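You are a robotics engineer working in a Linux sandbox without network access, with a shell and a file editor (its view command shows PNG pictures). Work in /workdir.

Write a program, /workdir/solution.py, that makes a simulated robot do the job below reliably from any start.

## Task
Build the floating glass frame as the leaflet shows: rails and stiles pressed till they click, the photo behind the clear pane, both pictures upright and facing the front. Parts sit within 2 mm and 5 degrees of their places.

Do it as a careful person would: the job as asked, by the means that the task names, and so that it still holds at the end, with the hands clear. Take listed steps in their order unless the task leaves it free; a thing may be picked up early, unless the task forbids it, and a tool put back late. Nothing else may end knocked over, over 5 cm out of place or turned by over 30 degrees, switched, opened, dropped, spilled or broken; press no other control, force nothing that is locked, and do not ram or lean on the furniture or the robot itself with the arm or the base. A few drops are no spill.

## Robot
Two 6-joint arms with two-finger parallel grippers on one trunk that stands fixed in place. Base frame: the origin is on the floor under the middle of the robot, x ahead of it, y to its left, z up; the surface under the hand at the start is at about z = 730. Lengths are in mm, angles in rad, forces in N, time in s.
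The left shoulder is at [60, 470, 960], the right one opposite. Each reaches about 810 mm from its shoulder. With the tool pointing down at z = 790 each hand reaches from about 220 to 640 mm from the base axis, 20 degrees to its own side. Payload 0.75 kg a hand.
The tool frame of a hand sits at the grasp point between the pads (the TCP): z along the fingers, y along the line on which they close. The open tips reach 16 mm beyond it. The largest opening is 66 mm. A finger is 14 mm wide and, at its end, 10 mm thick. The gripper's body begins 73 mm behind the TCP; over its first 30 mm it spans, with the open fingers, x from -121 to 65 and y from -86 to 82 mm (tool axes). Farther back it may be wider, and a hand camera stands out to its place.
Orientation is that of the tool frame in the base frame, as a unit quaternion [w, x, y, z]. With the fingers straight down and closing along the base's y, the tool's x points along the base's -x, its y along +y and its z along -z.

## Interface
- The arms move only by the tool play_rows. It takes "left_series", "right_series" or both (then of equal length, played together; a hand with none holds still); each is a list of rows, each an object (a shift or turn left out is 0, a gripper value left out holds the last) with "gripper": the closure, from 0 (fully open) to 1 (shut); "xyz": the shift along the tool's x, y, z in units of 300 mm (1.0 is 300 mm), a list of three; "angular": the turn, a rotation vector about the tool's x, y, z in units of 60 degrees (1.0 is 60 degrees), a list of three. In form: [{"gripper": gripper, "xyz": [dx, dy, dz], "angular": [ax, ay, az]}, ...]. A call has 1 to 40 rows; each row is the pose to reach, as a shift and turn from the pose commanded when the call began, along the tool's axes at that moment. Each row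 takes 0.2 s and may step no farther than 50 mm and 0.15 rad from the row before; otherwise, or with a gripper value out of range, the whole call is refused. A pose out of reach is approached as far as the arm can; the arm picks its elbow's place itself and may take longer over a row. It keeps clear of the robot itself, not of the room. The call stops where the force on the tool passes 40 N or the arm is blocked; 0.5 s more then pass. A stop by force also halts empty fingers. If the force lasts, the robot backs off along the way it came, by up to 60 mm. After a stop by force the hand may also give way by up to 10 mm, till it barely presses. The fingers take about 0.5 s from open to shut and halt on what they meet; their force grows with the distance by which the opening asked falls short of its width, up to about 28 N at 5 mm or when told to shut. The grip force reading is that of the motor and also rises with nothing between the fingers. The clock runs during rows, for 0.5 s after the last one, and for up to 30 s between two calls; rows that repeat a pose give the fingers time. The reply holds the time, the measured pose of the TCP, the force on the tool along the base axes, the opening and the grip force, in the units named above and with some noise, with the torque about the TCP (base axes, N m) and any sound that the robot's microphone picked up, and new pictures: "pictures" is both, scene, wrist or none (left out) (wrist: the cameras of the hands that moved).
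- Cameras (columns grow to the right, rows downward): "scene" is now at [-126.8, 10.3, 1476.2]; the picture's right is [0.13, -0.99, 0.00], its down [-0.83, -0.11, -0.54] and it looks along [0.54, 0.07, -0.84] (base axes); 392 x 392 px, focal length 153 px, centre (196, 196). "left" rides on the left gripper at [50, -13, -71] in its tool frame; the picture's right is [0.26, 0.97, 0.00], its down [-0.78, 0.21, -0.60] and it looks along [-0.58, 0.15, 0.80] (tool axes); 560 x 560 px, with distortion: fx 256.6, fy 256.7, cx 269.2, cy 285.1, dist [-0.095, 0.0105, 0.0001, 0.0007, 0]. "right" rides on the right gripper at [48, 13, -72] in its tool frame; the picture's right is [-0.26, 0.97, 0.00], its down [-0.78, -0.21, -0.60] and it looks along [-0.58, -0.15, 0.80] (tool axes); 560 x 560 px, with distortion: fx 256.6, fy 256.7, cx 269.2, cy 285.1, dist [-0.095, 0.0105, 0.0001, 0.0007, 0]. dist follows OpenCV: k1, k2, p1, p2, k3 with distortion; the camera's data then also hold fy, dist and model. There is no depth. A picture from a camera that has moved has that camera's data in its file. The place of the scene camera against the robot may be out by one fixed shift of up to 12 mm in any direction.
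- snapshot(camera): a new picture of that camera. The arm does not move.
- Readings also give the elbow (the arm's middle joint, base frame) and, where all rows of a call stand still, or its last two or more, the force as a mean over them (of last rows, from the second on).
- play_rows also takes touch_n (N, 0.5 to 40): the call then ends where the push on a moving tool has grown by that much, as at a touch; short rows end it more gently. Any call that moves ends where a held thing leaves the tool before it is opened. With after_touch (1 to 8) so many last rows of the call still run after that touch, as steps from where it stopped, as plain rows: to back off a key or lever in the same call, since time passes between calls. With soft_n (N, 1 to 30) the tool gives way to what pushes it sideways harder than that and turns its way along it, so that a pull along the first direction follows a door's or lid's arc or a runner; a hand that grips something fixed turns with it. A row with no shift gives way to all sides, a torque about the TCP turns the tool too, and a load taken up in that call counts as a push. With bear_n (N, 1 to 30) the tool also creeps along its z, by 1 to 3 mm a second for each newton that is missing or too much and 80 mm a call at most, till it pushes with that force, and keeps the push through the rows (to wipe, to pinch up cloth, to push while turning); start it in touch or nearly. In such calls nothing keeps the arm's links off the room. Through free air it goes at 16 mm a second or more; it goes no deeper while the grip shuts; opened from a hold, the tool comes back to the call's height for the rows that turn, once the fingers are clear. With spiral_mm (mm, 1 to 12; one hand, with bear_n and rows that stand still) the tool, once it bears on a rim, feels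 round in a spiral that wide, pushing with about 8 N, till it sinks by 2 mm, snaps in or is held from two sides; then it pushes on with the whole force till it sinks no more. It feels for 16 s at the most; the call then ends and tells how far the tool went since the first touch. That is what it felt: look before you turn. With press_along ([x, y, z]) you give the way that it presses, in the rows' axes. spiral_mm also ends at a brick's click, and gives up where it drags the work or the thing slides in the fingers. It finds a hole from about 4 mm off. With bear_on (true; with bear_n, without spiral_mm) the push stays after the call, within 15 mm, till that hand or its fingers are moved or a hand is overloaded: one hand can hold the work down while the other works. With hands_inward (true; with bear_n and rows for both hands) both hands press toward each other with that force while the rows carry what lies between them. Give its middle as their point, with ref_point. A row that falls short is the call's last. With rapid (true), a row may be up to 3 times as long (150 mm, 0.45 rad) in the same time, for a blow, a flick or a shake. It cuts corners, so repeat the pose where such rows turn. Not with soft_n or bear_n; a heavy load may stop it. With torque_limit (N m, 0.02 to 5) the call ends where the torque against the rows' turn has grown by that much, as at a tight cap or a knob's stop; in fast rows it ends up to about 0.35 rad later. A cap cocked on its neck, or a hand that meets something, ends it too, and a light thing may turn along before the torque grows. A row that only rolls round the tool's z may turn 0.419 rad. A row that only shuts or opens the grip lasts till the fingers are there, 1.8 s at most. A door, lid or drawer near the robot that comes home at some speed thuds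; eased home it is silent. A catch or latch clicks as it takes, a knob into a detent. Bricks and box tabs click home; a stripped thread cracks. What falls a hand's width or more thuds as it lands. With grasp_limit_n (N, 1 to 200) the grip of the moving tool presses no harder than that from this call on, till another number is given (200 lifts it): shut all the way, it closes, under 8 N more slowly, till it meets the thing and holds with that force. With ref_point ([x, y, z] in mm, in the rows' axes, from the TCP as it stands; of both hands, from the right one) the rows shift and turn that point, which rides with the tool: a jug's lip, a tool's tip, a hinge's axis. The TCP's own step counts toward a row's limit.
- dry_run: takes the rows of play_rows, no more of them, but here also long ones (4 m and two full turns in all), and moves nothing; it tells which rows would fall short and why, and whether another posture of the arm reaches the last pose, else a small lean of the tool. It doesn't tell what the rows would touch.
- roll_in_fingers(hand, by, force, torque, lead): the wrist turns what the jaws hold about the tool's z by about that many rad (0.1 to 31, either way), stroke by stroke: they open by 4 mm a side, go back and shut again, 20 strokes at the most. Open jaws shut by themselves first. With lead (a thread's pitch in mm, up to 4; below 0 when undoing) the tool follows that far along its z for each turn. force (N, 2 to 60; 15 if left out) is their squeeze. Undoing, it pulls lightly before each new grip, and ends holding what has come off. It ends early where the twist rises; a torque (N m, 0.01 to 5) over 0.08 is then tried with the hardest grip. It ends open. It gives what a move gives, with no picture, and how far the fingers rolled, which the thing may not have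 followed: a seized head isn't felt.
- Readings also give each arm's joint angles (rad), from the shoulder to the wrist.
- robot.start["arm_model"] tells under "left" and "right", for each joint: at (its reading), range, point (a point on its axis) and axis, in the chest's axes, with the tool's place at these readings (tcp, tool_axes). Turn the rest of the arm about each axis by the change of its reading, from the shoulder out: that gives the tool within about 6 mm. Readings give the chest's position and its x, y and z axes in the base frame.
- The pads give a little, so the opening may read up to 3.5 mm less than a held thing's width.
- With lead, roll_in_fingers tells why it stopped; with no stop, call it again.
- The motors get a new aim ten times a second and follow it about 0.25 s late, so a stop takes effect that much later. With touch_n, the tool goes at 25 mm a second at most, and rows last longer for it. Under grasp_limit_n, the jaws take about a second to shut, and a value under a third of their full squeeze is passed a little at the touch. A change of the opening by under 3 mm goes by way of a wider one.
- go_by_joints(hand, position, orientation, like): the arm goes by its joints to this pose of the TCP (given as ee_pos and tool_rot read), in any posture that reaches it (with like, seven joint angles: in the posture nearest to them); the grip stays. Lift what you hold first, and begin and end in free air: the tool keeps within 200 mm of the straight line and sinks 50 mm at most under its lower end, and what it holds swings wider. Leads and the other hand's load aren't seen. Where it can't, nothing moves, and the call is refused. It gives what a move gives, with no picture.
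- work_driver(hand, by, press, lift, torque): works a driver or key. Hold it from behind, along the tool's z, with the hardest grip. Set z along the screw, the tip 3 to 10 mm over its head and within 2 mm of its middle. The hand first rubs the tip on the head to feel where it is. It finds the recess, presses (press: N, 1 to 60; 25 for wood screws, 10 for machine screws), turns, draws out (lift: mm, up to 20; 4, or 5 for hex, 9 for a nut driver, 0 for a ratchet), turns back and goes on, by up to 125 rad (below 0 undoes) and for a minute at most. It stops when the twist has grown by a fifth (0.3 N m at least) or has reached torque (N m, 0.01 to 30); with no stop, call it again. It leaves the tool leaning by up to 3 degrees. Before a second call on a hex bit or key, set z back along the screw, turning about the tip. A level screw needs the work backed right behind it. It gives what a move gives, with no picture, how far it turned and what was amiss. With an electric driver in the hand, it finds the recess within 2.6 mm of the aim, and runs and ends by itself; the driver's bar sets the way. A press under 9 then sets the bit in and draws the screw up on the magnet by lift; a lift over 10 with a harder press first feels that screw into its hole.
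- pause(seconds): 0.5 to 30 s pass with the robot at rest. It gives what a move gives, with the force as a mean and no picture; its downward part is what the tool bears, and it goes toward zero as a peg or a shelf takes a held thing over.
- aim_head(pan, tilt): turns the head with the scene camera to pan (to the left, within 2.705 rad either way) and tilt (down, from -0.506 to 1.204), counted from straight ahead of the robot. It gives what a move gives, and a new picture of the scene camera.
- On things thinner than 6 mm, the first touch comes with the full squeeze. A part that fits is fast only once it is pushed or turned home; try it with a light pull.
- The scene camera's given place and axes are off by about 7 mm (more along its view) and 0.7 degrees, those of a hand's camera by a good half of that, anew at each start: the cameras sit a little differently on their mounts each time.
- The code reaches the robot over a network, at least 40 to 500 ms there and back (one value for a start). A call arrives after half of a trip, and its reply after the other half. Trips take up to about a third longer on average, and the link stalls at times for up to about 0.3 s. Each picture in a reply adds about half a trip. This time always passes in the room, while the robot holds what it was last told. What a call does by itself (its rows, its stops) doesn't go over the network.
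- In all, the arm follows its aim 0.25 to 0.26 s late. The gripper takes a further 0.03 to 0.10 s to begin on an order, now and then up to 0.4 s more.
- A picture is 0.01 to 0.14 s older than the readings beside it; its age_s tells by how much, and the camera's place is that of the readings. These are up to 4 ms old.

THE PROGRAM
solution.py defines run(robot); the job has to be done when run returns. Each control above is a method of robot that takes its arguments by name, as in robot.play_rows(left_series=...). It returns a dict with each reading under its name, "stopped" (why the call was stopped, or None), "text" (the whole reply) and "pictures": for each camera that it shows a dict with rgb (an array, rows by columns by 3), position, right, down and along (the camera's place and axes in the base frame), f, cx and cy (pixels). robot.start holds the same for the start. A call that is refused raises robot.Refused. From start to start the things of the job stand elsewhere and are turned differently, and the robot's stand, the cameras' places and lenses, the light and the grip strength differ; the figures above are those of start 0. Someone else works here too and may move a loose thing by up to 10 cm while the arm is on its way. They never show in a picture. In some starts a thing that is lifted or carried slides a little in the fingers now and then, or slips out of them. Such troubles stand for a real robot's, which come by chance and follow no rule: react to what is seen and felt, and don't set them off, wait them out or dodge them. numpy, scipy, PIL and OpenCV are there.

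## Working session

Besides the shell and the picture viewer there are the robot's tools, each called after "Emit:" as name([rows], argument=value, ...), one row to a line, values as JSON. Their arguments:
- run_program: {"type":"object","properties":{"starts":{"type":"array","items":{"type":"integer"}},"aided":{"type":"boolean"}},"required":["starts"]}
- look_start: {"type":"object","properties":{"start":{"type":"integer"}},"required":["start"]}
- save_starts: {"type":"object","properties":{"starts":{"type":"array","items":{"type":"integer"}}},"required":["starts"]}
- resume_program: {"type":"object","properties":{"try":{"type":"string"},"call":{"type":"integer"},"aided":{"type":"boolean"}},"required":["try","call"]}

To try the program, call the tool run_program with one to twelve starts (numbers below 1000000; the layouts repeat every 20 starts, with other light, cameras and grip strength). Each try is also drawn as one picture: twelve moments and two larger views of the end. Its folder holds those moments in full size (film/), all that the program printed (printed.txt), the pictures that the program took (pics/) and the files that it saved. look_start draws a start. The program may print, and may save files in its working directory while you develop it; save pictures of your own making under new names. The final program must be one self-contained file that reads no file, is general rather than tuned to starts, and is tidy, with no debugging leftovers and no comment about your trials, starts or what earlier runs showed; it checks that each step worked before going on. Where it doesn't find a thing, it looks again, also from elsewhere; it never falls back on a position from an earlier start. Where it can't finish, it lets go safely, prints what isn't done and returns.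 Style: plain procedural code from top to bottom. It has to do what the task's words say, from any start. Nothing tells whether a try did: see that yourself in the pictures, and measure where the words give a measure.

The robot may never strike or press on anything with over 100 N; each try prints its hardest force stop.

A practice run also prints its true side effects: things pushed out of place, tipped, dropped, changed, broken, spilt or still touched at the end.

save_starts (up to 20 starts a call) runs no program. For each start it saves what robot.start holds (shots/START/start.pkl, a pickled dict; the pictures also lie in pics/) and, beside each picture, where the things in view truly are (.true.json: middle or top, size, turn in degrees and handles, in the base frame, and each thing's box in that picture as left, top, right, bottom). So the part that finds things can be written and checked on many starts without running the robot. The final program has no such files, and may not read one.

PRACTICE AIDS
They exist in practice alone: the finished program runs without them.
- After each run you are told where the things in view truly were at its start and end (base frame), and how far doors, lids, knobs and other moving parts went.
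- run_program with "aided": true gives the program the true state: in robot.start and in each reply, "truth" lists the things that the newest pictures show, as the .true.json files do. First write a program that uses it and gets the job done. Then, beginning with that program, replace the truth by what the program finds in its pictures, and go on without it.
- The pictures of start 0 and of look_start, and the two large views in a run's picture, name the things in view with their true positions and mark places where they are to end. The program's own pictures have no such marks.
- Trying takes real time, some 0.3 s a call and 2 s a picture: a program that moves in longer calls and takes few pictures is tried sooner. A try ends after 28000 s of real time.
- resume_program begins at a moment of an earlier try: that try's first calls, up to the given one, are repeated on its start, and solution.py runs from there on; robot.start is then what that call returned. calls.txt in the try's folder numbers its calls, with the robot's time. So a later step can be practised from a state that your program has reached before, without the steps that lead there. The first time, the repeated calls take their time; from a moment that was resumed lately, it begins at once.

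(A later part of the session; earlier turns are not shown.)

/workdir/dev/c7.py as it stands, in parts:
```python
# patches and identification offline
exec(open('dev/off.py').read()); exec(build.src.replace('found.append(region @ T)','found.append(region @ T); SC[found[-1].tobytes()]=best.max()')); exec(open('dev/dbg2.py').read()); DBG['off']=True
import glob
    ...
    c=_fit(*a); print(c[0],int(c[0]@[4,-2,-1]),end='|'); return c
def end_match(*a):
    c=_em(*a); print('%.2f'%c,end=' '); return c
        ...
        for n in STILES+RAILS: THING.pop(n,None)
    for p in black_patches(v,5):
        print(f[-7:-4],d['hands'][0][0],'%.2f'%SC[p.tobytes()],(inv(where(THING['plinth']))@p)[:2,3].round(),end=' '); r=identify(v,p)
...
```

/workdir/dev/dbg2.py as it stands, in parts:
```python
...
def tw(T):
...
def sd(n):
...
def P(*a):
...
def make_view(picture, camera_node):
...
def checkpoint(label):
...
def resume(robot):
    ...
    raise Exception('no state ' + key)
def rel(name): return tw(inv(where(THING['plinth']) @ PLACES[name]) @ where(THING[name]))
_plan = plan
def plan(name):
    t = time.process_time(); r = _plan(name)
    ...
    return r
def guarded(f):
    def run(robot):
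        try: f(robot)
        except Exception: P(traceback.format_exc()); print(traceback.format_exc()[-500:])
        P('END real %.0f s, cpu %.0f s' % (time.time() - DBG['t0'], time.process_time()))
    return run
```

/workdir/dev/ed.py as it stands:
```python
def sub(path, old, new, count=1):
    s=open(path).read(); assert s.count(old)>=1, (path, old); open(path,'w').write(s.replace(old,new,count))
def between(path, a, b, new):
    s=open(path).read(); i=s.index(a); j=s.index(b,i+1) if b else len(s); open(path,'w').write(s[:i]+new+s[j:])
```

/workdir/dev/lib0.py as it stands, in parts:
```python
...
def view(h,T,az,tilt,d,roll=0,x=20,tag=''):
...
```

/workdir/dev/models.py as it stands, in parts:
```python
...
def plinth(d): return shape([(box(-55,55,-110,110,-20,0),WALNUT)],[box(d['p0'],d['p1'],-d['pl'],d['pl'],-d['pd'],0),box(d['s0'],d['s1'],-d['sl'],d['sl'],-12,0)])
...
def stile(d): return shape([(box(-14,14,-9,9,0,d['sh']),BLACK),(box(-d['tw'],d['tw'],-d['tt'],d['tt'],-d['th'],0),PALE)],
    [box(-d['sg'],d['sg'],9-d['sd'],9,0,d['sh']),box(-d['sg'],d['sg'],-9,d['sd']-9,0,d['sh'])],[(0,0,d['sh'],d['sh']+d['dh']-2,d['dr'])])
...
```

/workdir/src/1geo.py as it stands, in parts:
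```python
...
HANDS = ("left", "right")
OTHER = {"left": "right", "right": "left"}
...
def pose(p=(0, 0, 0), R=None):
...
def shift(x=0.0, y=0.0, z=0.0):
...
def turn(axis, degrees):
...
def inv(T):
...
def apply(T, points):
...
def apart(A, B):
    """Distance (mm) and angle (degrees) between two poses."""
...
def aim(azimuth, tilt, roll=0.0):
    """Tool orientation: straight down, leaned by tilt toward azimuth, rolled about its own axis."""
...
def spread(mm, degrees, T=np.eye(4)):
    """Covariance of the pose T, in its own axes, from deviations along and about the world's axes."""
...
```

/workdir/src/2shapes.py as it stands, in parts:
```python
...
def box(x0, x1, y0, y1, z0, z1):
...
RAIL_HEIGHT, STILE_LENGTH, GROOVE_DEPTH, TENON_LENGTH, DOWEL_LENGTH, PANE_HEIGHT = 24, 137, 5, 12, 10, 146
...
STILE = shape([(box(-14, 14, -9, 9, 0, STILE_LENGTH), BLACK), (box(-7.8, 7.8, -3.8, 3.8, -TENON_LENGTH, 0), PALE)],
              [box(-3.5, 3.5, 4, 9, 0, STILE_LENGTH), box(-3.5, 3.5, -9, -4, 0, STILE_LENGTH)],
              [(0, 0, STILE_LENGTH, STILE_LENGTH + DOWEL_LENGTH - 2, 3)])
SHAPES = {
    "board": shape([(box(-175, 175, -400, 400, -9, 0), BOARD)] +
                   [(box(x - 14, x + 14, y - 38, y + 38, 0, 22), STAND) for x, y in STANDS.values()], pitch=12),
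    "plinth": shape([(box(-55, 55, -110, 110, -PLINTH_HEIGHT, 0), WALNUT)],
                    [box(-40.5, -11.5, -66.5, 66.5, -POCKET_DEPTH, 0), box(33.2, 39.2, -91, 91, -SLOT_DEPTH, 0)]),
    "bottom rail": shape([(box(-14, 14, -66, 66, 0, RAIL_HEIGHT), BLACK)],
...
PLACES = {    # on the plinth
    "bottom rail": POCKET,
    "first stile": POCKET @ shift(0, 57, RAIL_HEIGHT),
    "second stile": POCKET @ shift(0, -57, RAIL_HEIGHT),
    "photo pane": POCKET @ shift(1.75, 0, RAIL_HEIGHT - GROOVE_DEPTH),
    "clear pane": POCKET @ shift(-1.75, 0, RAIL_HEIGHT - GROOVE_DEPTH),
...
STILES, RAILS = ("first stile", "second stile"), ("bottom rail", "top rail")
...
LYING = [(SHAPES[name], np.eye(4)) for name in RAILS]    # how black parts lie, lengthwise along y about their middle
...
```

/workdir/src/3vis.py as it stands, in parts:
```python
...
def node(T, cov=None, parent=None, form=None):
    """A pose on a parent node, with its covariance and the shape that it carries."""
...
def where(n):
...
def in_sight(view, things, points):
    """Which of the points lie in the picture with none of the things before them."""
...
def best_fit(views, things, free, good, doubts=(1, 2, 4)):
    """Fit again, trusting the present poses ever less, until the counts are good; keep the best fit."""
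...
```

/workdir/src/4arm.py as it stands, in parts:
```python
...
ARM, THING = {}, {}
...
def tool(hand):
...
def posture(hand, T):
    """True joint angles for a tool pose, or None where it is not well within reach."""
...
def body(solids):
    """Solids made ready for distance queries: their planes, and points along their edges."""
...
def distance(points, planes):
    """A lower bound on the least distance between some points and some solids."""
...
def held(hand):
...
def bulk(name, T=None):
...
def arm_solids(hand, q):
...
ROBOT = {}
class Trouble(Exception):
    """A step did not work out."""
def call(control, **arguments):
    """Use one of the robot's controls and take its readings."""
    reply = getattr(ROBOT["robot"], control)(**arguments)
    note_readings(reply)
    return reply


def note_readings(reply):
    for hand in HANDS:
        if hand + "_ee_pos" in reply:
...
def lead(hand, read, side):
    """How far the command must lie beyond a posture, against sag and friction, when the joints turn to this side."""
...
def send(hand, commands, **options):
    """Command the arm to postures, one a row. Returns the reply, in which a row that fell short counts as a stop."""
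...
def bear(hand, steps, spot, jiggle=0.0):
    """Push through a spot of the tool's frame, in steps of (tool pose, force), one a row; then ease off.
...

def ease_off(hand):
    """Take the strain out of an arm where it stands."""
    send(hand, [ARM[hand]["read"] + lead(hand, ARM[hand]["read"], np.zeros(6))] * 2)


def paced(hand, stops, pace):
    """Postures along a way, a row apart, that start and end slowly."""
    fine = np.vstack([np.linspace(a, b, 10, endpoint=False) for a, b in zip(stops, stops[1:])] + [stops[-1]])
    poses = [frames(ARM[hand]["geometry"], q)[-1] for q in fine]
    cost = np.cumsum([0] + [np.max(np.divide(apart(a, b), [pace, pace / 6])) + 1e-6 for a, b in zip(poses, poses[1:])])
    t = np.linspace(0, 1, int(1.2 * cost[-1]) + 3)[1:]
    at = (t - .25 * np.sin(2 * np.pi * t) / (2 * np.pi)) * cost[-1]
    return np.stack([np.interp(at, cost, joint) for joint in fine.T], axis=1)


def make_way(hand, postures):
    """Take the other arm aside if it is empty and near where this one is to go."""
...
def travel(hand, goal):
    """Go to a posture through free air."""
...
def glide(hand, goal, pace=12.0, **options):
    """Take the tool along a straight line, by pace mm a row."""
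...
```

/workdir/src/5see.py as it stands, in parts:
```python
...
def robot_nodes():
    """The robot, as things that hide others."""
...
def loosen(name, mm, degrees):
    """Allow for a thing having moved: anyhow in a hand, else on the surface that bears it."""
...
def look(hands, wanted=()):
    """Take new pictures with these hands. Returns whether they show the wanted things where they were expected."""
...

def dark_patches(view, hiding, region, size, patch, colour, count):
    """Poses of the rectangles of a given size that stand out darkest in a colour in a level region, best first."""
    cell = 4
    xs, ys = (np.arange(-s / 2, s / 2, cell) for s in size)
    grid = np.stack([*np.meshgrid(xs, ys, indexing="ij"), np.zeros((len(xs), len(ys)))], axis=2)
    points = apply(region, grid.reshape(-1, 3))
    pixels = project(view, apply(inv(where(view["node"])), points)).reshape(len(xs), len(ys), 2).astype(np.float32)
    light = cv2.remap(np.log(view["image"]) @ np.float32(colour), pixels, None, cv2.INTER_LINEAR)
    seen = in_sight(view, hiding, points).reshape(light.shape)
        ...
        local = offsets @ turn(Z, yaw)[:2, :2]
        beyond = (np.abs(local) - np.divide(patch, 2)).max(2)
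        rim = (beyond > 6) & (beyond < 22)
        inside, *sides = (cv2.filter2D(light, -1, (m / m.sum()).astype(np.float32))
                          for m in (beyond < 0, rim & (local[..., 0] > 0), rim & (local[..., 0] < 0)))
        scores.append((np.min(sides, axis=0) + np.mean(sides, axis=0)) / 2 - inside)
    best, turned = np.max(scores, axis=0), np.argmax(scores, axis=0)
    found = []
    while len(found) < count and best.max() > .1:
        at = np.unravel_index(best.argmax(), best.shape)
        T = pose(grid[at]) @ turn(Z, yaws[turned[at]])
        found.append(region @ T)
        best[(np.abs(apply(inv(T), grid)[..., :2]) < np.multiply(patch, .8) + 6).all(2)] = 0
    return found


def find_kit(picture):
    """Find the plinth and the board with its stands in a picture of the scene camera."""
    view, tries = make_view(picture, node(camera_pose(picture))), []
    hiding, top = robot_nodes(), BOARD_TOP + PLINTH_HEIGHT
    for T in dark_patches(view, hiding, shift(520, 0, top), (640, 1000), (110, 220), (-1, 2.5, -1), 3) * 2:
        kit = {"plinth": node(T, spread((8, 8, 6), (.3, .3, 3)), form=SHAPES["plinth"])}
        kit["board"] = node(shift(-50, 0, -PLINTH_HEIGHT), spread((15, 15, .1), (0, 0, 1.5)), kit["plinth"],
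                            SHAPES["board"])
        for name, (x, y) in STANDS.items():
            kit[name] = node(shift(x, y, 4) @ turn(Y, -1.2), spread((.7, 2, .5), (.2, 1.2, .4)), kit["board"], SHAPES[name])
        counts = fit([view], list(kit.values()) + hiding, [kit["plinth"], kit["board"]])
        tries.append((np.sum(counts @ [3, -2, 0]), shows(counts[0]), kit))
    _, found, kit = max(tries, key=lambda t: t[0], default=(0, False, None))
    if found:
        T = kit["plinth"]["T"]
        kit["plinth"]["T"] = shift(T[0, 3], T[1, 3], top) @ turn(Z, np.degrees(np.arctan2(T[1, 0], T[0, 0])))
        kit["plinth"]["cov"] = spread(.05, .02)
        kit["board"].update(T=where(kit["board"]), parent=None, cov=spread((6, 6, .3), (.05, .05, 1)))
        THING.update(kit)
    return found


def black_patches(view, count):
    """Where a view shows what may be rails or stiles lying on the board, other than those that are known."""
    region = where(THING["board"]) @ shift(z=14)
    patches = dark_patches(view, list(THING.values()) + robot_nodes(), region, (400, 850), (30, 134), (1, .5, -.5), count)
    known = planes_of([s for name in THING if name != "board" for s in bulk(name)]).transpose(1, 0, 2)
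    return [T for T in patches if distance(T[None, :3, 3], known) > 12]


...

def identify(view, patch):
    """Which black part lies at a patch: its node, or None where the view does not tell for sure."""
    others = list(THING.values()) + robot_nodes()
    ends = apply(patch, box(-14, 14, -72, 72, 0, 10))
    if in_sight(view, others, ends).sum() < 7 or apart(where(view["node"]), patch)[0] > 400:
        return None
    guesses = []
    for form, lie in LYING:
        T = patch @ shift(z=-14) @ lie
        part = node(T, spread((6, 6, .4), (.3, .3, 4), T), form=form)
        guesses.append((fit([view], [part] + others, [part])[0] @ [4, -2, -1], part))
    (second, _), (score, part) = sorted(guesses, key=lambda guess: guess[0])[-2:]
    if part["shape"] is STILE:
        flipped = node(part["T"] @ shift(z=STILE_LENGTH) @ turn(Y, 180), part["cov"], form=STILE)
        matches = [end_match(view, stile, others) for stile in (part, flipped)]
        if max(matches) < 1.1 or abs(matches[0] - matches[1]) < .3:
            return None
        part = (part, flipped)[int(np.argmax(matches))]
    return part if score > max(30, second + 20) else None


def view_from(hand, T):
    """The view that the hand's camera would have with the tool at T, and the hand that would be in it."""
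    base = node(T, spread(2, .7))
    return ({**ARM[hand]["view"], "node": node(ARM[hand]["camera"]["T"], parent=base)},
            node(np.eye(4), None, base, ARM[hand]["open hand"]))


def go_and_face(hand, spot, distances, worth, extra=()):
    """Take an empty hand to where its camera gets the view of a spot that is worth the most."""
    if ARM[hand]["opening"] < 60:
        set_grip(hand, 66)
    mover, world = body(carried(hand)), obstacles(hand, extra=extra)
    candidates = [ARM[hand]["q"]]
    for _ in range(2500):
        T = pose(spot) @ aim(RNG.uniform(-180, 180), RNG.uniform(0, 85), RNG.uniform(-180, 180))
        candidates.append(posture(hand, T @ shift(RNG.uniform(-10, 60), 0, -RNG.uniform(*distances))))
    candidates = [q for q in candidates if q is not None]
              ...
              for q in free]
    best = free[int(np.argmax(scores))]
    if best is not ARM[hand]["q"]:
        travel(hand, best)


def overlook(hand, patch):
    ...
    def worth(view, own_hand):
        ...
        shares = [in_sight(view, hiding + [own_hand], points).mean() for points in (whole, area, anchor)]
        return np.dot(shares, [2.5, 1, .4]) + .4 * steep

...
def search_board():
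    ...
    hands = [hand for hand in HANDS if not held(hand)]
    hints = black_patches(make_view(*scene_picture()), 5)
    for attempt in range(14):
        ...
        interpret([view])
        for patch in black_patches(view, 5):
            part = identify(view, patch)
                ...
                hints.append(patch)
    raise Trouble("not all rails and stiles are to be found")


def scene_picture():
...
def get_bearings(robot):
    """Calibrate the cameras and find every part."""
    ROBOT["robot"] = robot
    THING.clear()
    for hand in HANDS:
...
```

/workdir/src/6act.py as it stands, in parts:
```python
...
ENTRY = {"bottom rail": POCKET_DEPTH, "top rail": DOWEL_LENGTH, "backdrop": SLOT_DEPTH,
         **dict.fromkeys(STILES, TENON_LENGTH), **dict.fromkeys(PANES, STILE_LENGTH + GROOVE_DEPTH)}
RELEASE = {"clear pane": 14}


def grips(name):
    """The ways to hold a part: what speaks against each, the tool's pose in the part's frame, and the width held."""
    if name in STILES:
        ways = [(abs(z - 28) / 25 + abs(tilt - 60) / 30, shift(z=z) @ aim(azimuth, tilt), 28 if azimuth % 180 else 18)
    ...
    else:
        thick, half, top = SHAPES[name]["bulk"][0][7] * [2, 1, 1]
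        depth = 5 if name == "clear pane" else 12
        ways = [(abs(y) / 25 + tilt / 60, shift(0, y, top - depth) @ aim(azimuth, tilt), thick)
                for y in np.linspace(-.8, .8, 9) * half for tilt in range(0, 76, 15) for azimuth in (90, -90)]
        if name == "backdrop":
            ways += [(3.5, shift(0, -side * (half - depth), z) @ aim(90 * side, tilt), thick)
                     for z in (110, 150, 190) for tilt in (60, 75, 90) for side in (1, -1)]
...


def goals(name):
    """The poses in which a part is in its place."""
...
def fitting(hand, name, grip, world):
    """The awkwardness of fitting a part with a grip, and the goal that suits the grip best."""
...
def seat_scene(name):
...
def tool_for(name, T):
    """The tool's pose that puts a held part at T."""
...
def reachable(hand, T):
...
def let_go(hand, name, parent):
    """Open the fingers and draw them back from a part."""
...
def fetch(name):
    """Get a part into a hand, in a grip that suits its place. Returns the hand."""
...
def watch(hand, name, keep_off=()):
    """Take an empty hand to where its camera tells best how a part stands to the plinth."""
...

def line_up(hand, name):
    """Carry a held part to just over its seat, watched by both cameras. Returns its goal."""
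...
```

```bash
cd /workdir && python - <<'EOF'
exec(open('dev/ed.py').read())
# ---- search
sub('src/5see.py','while len(found) < count and best.max() > .1:','while len(found) < count and best.max() > least:')
sub('src/5see.py','def dark_patches(view, hiding, region, size, patch, colour, count):','def dark_patches(view, hiding, region, size, patch, colour, count, least):')
sub('src/5see.py','(-1, 2.5, -1), 3) * 2','(-1, 2.5, -1), 3, .1) * 2')
between('src/5see.py','def black_patches','def end_match','''def black_patches(view):
    """Where a view shows what may be rails or stiles lying on the board, other than those that are known."""
    region, hiding = where(THING["board"]) @ shift(z=14), list(THING.values()) + robot_nodes()
    known = body([s for name in THING if name != "board" for s in bulk(name)] + bulk("board")[1:])[0]
    return [T for T in dark_patches(view, hiding, region, (360, 810), (30, 134), (1, .5, -.5), 6, .45)
            if distance(T[None, :3, 3], known) > 16]


''')
between('src/5see.py','def identify','def view_from','''def identify(view, patch):
    """Which black part lies at a patch: its node, or None where the view does not tell for sure."""
    others = list(THING.values()) + robot_nodes()
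    ends = apply(patch, box(-10, 10, -74, 74, 0, 10))
    if in_sight(view, others, ends).sum() < 7 or apart(where(view["node"]), patch)[0] > 400:
        return None
    parts, counts = [], []
    for form, lie in LYING:
        T = patch @ shift(z=-14) @ lie
        parts.append(node(T, spread((6, 6, .4), (.3, .3, 3), T), form=form))
        counts.append(best_fit([view], parts[-1:] + others, parts[-1:], lambda c: c[0, 0] > .9 * c[0, 1], (1, 1.6))[0])
    (bottom, top, stile), (found, expected, possible) = parts, np.transpose(counts) + 1e-3
    flipped = node(stile["T"] @ shift(z=STILE_LENGTH) @ turn(Y, 180), stile["cov"], form=STILE)
    matches = [end_match(view, guess, others) for guess in (stile, flipped)]
    if found[2] > .75 * expected[2] and max(matches) > 1.1:
        return (stile, flipped)[int(np.argmax(matches))] if abs(matches[0] - matches[1]) > .3 else None
    if found[0] > .8 * possible[0] and found[0] > 80:
        return bottom
    if found[1] > .88 * expected[1] and found[1] > 50 and found[2] < .82 * expected[2] and found[0] < .65 * possible[0]:
        return top
    return None


''')
sub('src/5see.py','black_patches(make_view(*scene_picture()), 5)','black_patches(make_view(*scene_picture()))')
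between('src/5see.py','        for patch in black_patches(view, 5):','    raise Trouble("not all','''        patches = black_patches(view)
        for patch in patches + patches[::-1]:
            hints = [T for T in hints if apart(T, patch)[0] > 35]
            if any(apart(patch, pose(bulk(name)[0].mean(0)))[0] < 30 for name in THING):
                continue
            part = identify(view, patch)
            wanting = [name for name in RAILS + STILES if part and name not in THING and SHAPES[name] is part["shape"]]
            if wanting:
                THING[wanting[0]] = part
            else:
                hints.append(patch)
''')
sub('src/5see.py','''    candidates = [ARM[hand]["q"]]
''','''    candidates = []
''')
sub('src/5see.py','''    best = free[int(np.argmax(scores))]
    if best is not ARM[hand]["q"]:
        travel(hand, best)
''','''    travel(hand, free[int(np.argmax(scores))])
''')
sub('src/5see.py','np.dot(shares, [2.5, 1, .4]) + .4 * steep','np.dot(shares, [3, 1, .4]) + steep')
sub('src/5see.py','    ROBOT["robot"] = robot\n','    ROBOT.update(robot=robot, clicks=0)\n')
sub('src/4arm.py','''    note_readings(reply)
    return reply
''','''    note_readings(reply)
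    for line in reply["text"].splitlines():
        if line.startswith("heard"):
            ROBOT["clicks"] += line.count("snap") + line.count("click") - line.count("pop")
    return reply
''')
between('src/4arm.py','def ease_off','def paced','''def ease_off(hand):
    """Take the strain out of an arm where it stands."""
    read = ARM[hand]["read"]
    send(hand, list(np.linspace(ARM[hand]["command"], read + lead(hand, read, .4 * ARM[hand]["side"]), 4)[1:]))


''')
# ---- seating
between('src/6act.py','def line_up',None,'''def offset_of(name, goal):
    """How far a part is from its goal on the plinth, in mm along the plinth's axes."""
    return (inv(where(THING["plinth"])) @ where(THING[name]))[:3, 3] - goal[:3, 3]


def look_at_work(name, shaken=False):
    """Look at a held part with both cameras; after contact it, and the plinth, may have shifted."""
    if shaken:
        loosen(name, 1, 1.5)
        loosen("plinth", 1.2, .4)
    if not look(HANDS, [name]):
        raise Trouble(f"the {name} is not in the fingers")


def carry_over(hand, name):
    """Carry a held part over its seat and set the other hand to watch. Returns its goal on the plinth."""
    cost, goal = fitting(hand, name, (0, inv(THING[name]["T"]), ARM[hand]["opening"]), seat_scene(name))
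    if cost == np.inf:
        goal = max(goals(name), key=lambda T: posture(hand, tool_for(name, shift(z=ENTRY[name]) @ T)) is not None)
    postures = [reachable(hand, tool_for(name, shift(z=height) @ goal))
                for height in (ENTRY[name] + 24, RELEASE.get(name, 0))]
    make_way(hand, postures)
    travel(hand, postures[0])
    watch(OTHER[hand], name, arm_solids(hand, postures[1]))
    look_at_work(name, True)
    return inv(where(THING["plinth"])) @ goal


def foot_of(name):
    """The middle of the end with which a part enters its seat, in its own frame."""
    return np.array([0, 0, -TENON_LENGTH if name in STILES else 0])


def tool_over(name, goal, height, offset=(0, 0), lean=(0, 0)):
    """The tool's pose that holds a part over its goal, set off sideways and leaning about its foot toward x and y."""
    foot = pose(apply(goal, foot_of(name)))
    part = shift(*offset, height) @ foot @ turn(Y, lean[0]) @ turn(X, -lean[1]) @ inv(foot) @ goal
    return tool_for(name, where(THING["plinth"]) @ part)


def press(hand, name, steps, jiggle=0.0):
    """Push a held part through its foot, in steps of (tool pose, force along the plinth's axes)."""
    axes = where(THING["plinth"])[:3, :3]
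    reply = bear(hand, [(T, axes @ force) for T, force in steps], apply(THING[name]["T"], foot_of(name)), jiggle)
    if reply["stopped"]:
        raise Trouble(f"the {hand} arm was stopped: {reply['stopped']}")


def enter(hand, name, goal, corner):
    """Get a part's foot into its seat: one corner first, well inside, then slid to the walls till the rest drops in."""
    inset, lean = (corner * np.array(values) for values in CORNER_FIRST[name])
    entry, clear = ENTRY[name], 9 if name == "clear pane" else 5
    foot = foot_of(name)
    for height in (clear + 5, clear, clear, clear):
        T = tool_over(name, goal, entry + height, -inset, lean)
        miss = apply(where(THING[name]), foot) - apply(T @ THING[name]["T"], foot)
        if (np.abs(miss) < [.6, .6, 2.5]).all():
            break
        glide(hand, T, 5)
        look_at_work(name)
    T = tool_over(name, goal, entry, -inset, lean)
    press(hand, name, [(shift(z=z) @ T, -force * Z) for z, force in ((clear - 2, 0), (1.5, 0), (0, 0), (0, 2), (0, 3))])
    for push in (1.5, 3):
        sideways = push * np.sign(inset)
        press(hand, name, [(tool_over(name, goal, entry - 3, lean=lean), [*sideways, -4])] * 10, 1)
        look_at_work(name, True)
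        if entry - offset_of(name, goal)[2] > 3:
            return True
    return False


def push_home(hand, name, goal, corner):
    """Straighten a part that has entered its seat, and push it down to its place; rails and stiles till they click."""
    clicks, end = ROBOT["clicks"], RELEASE.get(name, 0)
    sideways = corner * (name != "top rail") * .7
    for _ in range(12):
        height = offset_of(name, goal)[2]
        aim_at = max(height - (8 if height > ENTRY[name] - 12 else 24), end)
        steps = [(tool_over(name, goal, z), [*sideways * (height > ENTRY[name] - 12), -3])
                 for z in np.linspace(height, aim_at, 6)]
        press(hand, name, steps + steps[-1:] * 3, .8 * (height - aim_at < 9))
        look_at_work(name, True)
        if offset_of(name, goal)[2] < end + 1.5 or offset_of(name, goal)[2] > height - 1 or ROBOT["clicks"] > clicks:
            break
    if name in RAILS + STILES:
        for force in (7, 11, 15, 20):
            if ROBOT["clicks"] > clicks:
                break
            press(hand, name, [(tool_over(name, goal, 0), -force * Z)] * 6, .6)
        look_at_work(name, True)
    return offset_of(name, goal)[2] < end + 2.5


def fit_in(hand, name):
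    """Put a held part into its place and let go of it."""
    goal = carry_over(hand, name)
    for attempt in range(6):
        corner = np.array([1 if name == "clear pane" else -1, 1 if hand == "left" else -1]) * [1, (-1) ** attempt]
        if enter(hand, name, goal, corner) and push_home(hand, name, goal, corner):
            ease_off(hand)
            let_go(hand, name, THING["plinth"])
            if name in RELEASE:
                THING[name]["T"] = goal
            look(HANDS, [name])
            return
        ease_off(hand)
        glide(hand, shift(z=ENTRY[name] + 10 - offset_of(name, goal)[2]) @ tool(hand), 5)
        look_at_work(name, True)
    raise Trouble(f"the {name} does not go into its seat")
''')
sub('src/6act.py','''RELEASE = {"clear pane": 14}
''','''RELEASE = {"clear pane": 14}
# To enter with one corner first: how far that corner is set in from the walls (mm), and the lean toward it (degrees).
CORNER_FIRST = {"bottom rail": ((1.2, 2), (3, 1.5)), "top rail": ((0, 0), (0, 0)), "backdrop": ((1, 2), (2, 1)),
                "photo pane": ((0, 1), (0, 1.2)), "clear pane": ((2.5, 1), (0, .6)),
                **dict.fromkeys(STILES, ((1.2, 1), (3, 4)))}
''')
sub('src/6act.py','''        depth = 5 if name == "clear pane" else 12
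        ways = [(abs(y) / 25 + tilt / 60, shift(0, y, top - depth) @ aim(azimuth, tilt), thick)
                for y in np.linspace(-.8, .8, 9) * half for tilt in range(0, 76, 15) for azimuth in (90, -90)]
        if name == "backdrop":
            ways += [(3.5, shift(0, -side * (half - depth), z) @ aim(90 * side, tilt), thick)''','''        ways = [(abs(y) / 25 + tilt / 60 + (depth < 10) / 2, shift(0, y, top - depth) @ aim(azimuth, tilt), thick)
                for y in np.linspace(-.75, .75, 7) * half for tilt in (0, 20, 35, 48, 60, 72) for azimuth in (90, -90)
                for depth in {"clear pane": [5], "photo pane": [5, 12], "backdrop": [12]}[name]]
        if name == "backdrop":
            ways += [(3.5, shift(0, -side * (half - 10), z) @ aim(90 * side, tilt), thick)''')
s=open('dev/dbg2.py').read()
s=s.replace("def guarded(f):","""_law = look_at_work
def look_at_work(name, *a, **k):
    _law(name, *a, **k); P('REL', name, rel(name), 'sd', sd(THING[name]), 'plinth', where(THING['plinth'])[:3, 3])
def guarded(f):""")
s=s.replace("def rel(name): return tw(inv(where(THING['plinth']) @ PLACES[name]) @ where(THING[name]))","""def rel(name):
    T = inv(where(THING['plinth']) @ PLACES[name]) @ where(THING[name])
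    return tw(T @ turn(Z, 180) if T[0, 0] < 0 else T)""")
open('dev/dbg2.py','w').write(s)
EOF
cat > dev/t9.py <<'EOF'
@guarded
def run(robot):
    at=resume(robot)
    if at is None:
        get_bearings(robot)
        checkpoint('found')
    for name in PLACES:
        if THING[name]['parent'] is THING['plinth']: continue
        hs=[h for h in HANDS if held(h)]
        if not hs:
            hs=[fetch(name)]; checkpoint('held '+name)
        fit_in(hs[0],name); P('DONE',name,rel(name),'clicks',ROBOT['clicks']); print('DONE',name,rel(name),'clicks',ROBOT['clicks']); checkpoint('in '+name)
EOF
sed -i 's/black_patches(v,5)/black_patches(v)/' dev/c7.py
python build.py dbg2 t9; python dev/c7.py 010_start3 0 14 a | sed 's/  */ /g' | grep '|' | awk '{print $1,$2,$3,$4,$5,$6,$(NF-3),$(NF-2),$(NF-1),$NF}' | cut -c1-110;  python dev/c7.py 012_start8 0 12 a| sed 's/  */ /g'| grep '|' | awk '{print $1,$2,$3,$4,$5,$6,$(NF-3),$(NF-2),$(NF-1),$NF}' | cut -c1-110
```

```text
1403 lines
003 l 1.26 [-138. 254.] [169 -173|0.26 0.57 ['bottom rail']
005 l 1.13 [-142. 251.] [181 -10|0.57 0.41 ['bottom rail']
007 r 1.10 [-130. -305.] [ -134|0.43 0.53 ['top rail']
007 r 0.87 [-114. -233.] [ 62|1.56 0.75 ['first stile']
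009 l 1.31 [-138. 255.] [169 27|0.81 0.88 ['bottom rail']
010 r 1.08 [-130. -306.] [ -134|0.40 0.25 ['top rail']
010 r 0.88 [-114. -234.] [ 76|1.58 0.88 ['first stile']
013 r 1.08 [-130. -305.] [ -115|0.25 0.26 ['top rail']
013 r 0.87 [-114. -233.] [ 61|1.57 0.90 ['first stile']
016 r 1.08 [-131. -305.] [ -101|0.36 0.30 ['top rail']
016 r 0.88 [-115. -233.] [ 57|1.48 0.81 ['first stile']
018 r 0.93 [-114. -233.] [ 111|1.37 0.87 ['first stile']
018 r 0.80 [-106. -177.] [ 74|1.44 0.73 ['first stile']
024 r 1.12 [-130. -305.] [ -81|0.41 0.24 ['top rail']
024 r 0.88 [-114. -233.] [ 32|1.52 0.58 ['first stile']
024 r 0.83 [-102. -177.] [100 76|1.57 0.60 ['first stile']
026 r 1.07 [-130. -305.] [ -203|0.46 0.60 ['top rail']
026 r 0.93 [-114. -233.] [ 68|1.50 1.02 ['first stile']
003 l 1.23 [-154. 258.] [157 17|0.83 0.11 ['bottom rail']
005 r 1.02 [-110. -318.] [102 -186|0.55 0.32 ['top rail']
007 r 0.66 [-105. -178.] [ 101] 23|0.66 0.72 []
007 r 0.64 [-121. -230.] [ 187] 1|1.03 0.84 []
011 l 1.21 [-154. 259.] [155 -60|1.09 0.24 ['bottom rail']
013 r 1.10 [-110. -313.] [ 169] -125|0.74 0.52 []
013 r 0.90 [-118. -229.] [ 43|1.66 0.50 ['first stile']
017 r 0.92 [-118. -313.] [ -155|0.62 0.65 ['top rail']
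017 r 0.72 [-118. -233.] [ 50|1.40 0.62 ['first stile']
019 l 1.17 [-158. 263.] [181 -106|0.99 0.15 ['bottom rail']
023 r 0.97 [-114. -313.] [ -188|0.66 0.69 ['top rail']
023 r 0.75 [-118. -233.] [ -18|1.57 0.58 ['first stile']
023 r 0.70 [-106. -177.] [ 18|1.51 0.61 ['first stile']
025 l 1.43 [-114. -229.] [ 157|1.48 1.04 ['first stile']
025 l 1.21 [-106. -177.] [ 78|1.49 0.93 ['first stile']
```

```bash
cd /workdir && wc -l src/* dev/t9.py dev/dbg2.py && cat src/0*.py src/1geo.py src/2shapes.py
```

```text
   72 src/1geo.py
  133 src/2shapes.py
  248 src/3vis.py
  357 src/4arm.py
  271 src/5see.py
  322 src/6act.py
   12 dev/t9.py
   99 dev/dbg2.py
 1514 total
"""Builds the floating glass frame with two arms.

Every part is found by fitting its shape to the edges in the hand cameras' pictures. The same fits teach the program
how far each arm truly is from its readings. One hand carries a part while the other hand's camera watches it.
Lengths are in mm; poses are 4 x 4 matrices in a frame that is tied to the plinth and lies near the base frame."""
import functools
import itertools

import cv2
import numpy as np
from scipy.spatial.transform import Rotation

# ---------------------------------------------------------------- poses

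X, Y, Z = np.eye(3)
HANDS = ("left", "right")
OTHER = {"left": "right", "right": "left"}
RNG = np.random.default_rng(0)


def pose(p=(0, 0, 0), R=None):
    T = np.eye(4)
    T[:3, 3] = p
    if R is not None:
        T[:3, :3] = R
    return T


def shift(x=0.0, y=0.0, z=0.0):
    return pose((x, y, z))


def from_twist(d):
    return pose(d[:3], cv2.Rodrigues(np.array(d[3:], float))[0])


def twist(T):
    return np.r_[T[:3, 3], Rotation.from_matrix(T[:3, :3]).as_rotvec()]


def turn(axis, degrees):
    return pose(R=cv2.Rodrigues(np.radians(degrees) * axis)[0])


def inv(T):
    return pose(-T[:3, :3].T @ T[:3, 3], T[:3, :3].T)


def apply(T, points):
    return np.asarray(points, float) @ T[:3, :3].T + T[:3, 3]


def unit(v):
    return v / np.maximum(np.linalg.norm(v, axis=-1, keepdims=True), 1e-9)


def apart(A, B):
    """Distance (mm) and angle (degrees) between two poses."""
    cosine = (np.sum(A[:3, :3] * B[:3, :3]) - 1) / 2
    return np.linalg.norm(A[:3, 3] - B[:3, 3]), np.degrees(np.arccos(np.clip(cosine, -1, 1)))


def aim(azimuth, tilt, roll=0.0):
    """Tool orientation: straight down, leaned by tilt toward azimuth, rolled about its own axis."""
    return turn(Z, azimuth) @ turn(Y, 180 - tilt) @ turn(Z, roll)


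def spread(mm, degrees, T=np.eye(4)):
    """Covariance of the pose T, in its own axes, from deviations along and about the world's axes."""
    axes = np.kron(np.eye(2), T[:3, :3])
    return axes.T @ np.diag(np.r_[np.ones(3) * mm, np.radians(np.ones(3) * degrees)] ** 2 + 1e-10) @ axes


# ---------------------------------------------------------------- shapes

UNKNOWN, BOARD, WALNUT, BLACK, PALE, WHITE, GLASS, STAND, HOLLOW, PRINT, HAND = range(11)
COLOURS = np.log([[135, 118, 100], [205, 175, 125], [125, 75, 55], [42, 42, 46], [215, 170, 105], [215, 212, 205],
                  [110, 165, 145], [150, 105, 70], [18, 14, 12], [130, 95, 60], [35, 35, 35]])
FAINT = np.zeros((len(COLOURS),) * 2, bool)    # pairs of materials whose common edge often does not show
FAINT[[BLACK, PALE, PALE, WHITE, GLASS], [HOLLOW, BOARD, UNKNOWN, UNKNOWN, UNKNOWN]] = True
CORNER_PAIRS = [(a, b) for a in range(8) for b in range(a) if bin(a ^ b).count("1") == 1]
FACES = np.array([(0, 1, 3), (4, 7, 5), (0, 5, 1), (2, 3, 7), (0, 2, 6), (1, 7, 3)])


def box(x0, x1, y0, y1, z0, z1):
    return np.array(list(itertools.product((x0, x1), (y0, y1), (z0, z1))), float)


def wedge(z0, rect0, z1, rect1):
    """Corners of a solid that runs from one rectangle (x0, x1, y0, y1) to another."""
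    corners = box(*rect0, z0, z1)
    corners[1::2] = box(*rect1, z0, z1)[1::2]
    return corners


def cut(blocks, hole):
    """The boxes that remain when a box is taken out of some boxes."""
    rest = []
    for block in blocks:
        lo, hi = block[0].copy(), block[7].copy()
        if (hole[0] >= hi).any() or (hole[7] <= lo).any():
            rest.append(block)
            continue
        for k in range(3):
            for end, limit, other in ((lo, hole[0, k], hi), (hi, hole[7, k], lo)):
                if lo[k] < limit < hi[k]:
                    far = other.copy()
                    far[k] = limit
                    rest.append(box(*np.sort([end, far], axis=0).T.ravel()))
                    end[k] = limit
    return rest


def planes_of(solids):
    """The six outward planes (normal, offset) of each solid."""
    solids = np.array(solids)
    a, b, c = (solids[:, FACES[:, k]] for k in range(3))
    normals = unit(np.cross(b - a, c - a))
    normals *= np.sign(np.sum(normals * (a - solids.mean(1, keepdims=True)), axis=2, keepdims=True))
    return np.concatenate([normals, np.sum(normals * a, axis=2, keepdims=True)], axis=2)


def shape(solids, holes=(), pins=(), pitch=3.0, bulk=None):
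    """A rigid thing: solids as (corners, material), box holes in the first solid, round pins along z.

    bulk lists the solids to keep clear of, where they differ from what is seen."""
    main = [solids[0][0]]
    for hole in holes:
        main = cut(main, hole)
    rods = [(box(x - .8 * r, x + .8 * r, y - .8 * r, y + .8 * r, z0, z1), PALE) for x, y, z0, z1, r in pins]
    blocks = [(corners, solids[0][1]) for corners in main] + list(solids[1:]) + rods
    outlined = [corners for corners, material in solids if material not in (HAND, STAND)] + list(holes)
    lines = [(c[a], c[b], 0.0) for c in outlined for a, b in CORNER_PAIRS]
    lines += [(np.array([x, y, z0]), np.array([x, y, z1]), side * r) for x, y, z0, z1, r in pins for side in (-1, 1)]
    samples = [np.zeros((0, 8))]
    for k, (a, b, radius) in enumerate(lines):
        length = np.linalg.norm(b - a)
        if length > 4:
            n = int(np.clip(length / pitch, 4, 40))
            samples.append(np.c_[np.linspace(a, b, n + 2)[1:-1], np.tile([*(b - a) / length, radius, k], (n, 1))])
    samples = np.vstack(samples)
    return {"planes": planes_of([c for c, _ in blocks]), "materials": np.array([m for _, m in blocks]),
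            "hollow": solids[0][0][[0, 7]] if holes else None, "bulk": bulk or [c for c, _ in list(solids) + rods],
            "points": samples[:, :3], "tangents": samples[:, 3:6], "radii": samples[:, 6],
            "lines": samples[:, 7].astype(int)}


def hand_solids(opening, grow=0.0):
    """The gripper in its tool frame: fingers, slider, wrist, camera and the housing opposite the camera."""
    sections = [(16 + grow, (-1, 9, 0, 1.5)), (-35, (-21, 19, 4, 25)), (-47, (-27, 27, 6, 28)), (-75, (-28, 27, 8, 29))]
    sections = [(z, np.add(rect, [-grow, grow, -grow, grow])) for z, rect in sections]
    fingers = [(wedge(*b, *a) + [0, opening / 2, 0]) * [1, side, 1]
               for side in (-1, 1) for a, b in zip(sections, sections[1:])]
    return fingers + [box(-32, 28, -90, 90, -109, -69), box(-50, 45, -45, 45, -235, -105),
                      box(24, 70, -40, 40, -125, -60), box(-126, -45, -32, 32, -150, -77)]


def finger_shape(side):
    return shape([(wedge(-28, (-16.4, 17.5, 3.85, 20.6), 16, (-1.2, 8.8, -.15, 1.25)) * [1, side, 1], BLACK),
                  (wedge(-60, (-34, 31, 4, 32), -24, (-23, 20, 2, 25)) * [1, side, 1], HAND)], pitch=1.5)


# ---------------------------------------------------------------- the kit

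BOARD_TOP, PLINTH_HEIGHT, POCKET_DEPTH, SLOT_DEPTH = 739, 20, 7, 8
RAIL_HEIGHT, STILE_LENGTH, GROOVE_DEPTH, TENON_LENGTH, DOWEL_LENGTH, PANE_HEIGHT = 24, 137, 5, 12, 10, 146
STANDS = {"photo pane": (19.7, 240), "clear pane": (94.7, 300), "backdrop": (115, -255)}    # on the parts board
RIMS = [(box(-1.5, 1.5, -52.5, 52.5, PANE_HEIGHT - .1, PANE_HEIGHT), GLASS),
        (box(-1.5, 1.5, -52.5, 52.5, 0, .1), GLASS),
        (box(-1.5, 1.5, -52.5, -52.4, 0, PANE_HEIGHT), GLASS), (box(-1.5, 1.5, 52.4, 52.5, 0, PANE_HEIGHT), GLASS)]
PANE = [box(-1.5, 1.5, -52.5, 52.5, 0, PANE_HEIGHT)]
STILE = shape([(box(-14, 14, -9, 9, 0, STILE_LENGTH), BLACK), (box(-7.8, 7.8, -3.8, 3.8, -TENON_LENGTH, 0), PALE)],
              [box(-3.5, 3.5, 4, 9, 0, STILE_LENGTH), box(-3.5, 3.5, -9, -4, 0, STILE_LENGTH)],
              [(0, 0, STILE_LENGTH, STILE_LENGTH + DOWEL_LENGTH - 2, 3)])
SHAPES = {
    "board": shape([(box(-175, 175, -400, 400, -9, 0), BOARD)] +
                   [(box(x - 14, x + 14, y - 38, y + 38, 0, 22), STAND) for x, y in STANDS.values()], pitch=12),
    "plinth": shape([(box(-55, 55, -110, 110, -PLINTH_HEIGHT, 0), WALNUT)],
                    [box(-40.5, -11.5, -66.5, 66.5, -POCKET_DEPTH, 0), box(33.2, 39.2, -91, 91, -SLOT_DEPTH, 0)]),
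    "bottom rail": shape([(box(-14, 14, -66, 66, 0, RAIL_HEIGHT), BLACK)],
                         [box(-3.5, 3.5, -52.8, 52.8, RAIL_HEIGHT - GROOVE_DEPTH, RAIL_HEIGHT),
                          box(-8.4, 8.4, 52.8, 61.4, 11, RAIL_HEIGHT), box(-8.4, 8.4, -61.4, -52.8, 11, RAIL_HEIGHT)]),
    "first stile": STILE,
    "second stile": STILE,
    "photo pane": shape(RIMS + [(box(-1.7, -1.3, -32, 32, 25, 121), WHITE),
                                (box(-1.75, -1.7, -29.5, 29.5, 27.5, 118.5), PRINT)], bulk=PANE),
    "clear pane": shape(RIMS, bulk=PANE),
    "top rail": shape([(box(-14, 14, -66, 66, 0, 16), BLACK)]),
    "backdrop": shape([(box(-2.5, 2.5, -90, 90, 0, 215), WHITE), (box(-2.55, -2.5, -73, 73, 22, 201), PRINT)], pitch=5),
}
POCKET = shift(-26, 0, -POCKET_DEPTH)
PLACES = {    # on the plinth
    "bottom rail": POCKET,
    "first stile": POCKET @ shift(0, 57, RAIL_HEIGHT),
    "second stile": POCKET @ shift(0, -57, RAIL_HEIGHT),
    "photo pane": POCKET @ shift(1.75, 0, RAIL_HEIGHT - GROOVE_DEPTH),
    "clear pane": POCKET @ shift(-1.75, 0, RAIL_HEIGHT - GROOVE_DEPTH),
    "top rail": POCKET @ shift(0, 0, RAIL_HEIGHT + STILE_LENGTH),
    "backdrop": shift(36.2, 0, -SLOT_DEPTH),
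}
STILES, RAILS = ("first stile", "second stile"), ("bottom rail", "top rail")
PANES = ("photo pane", "clear pane")
LYING = [(SHAPES[name], np.eye(4)) for name in RAILS]    # how black parts lie, lengthwise along y about their middle
LYING.append((STILE, shift(z=14) @ turn(Z, 90) @ turn(Y, -90) @ shift(z=-STILE_LENGTH / 2)))
cat: 'src/0*.py': No such file or directory
```

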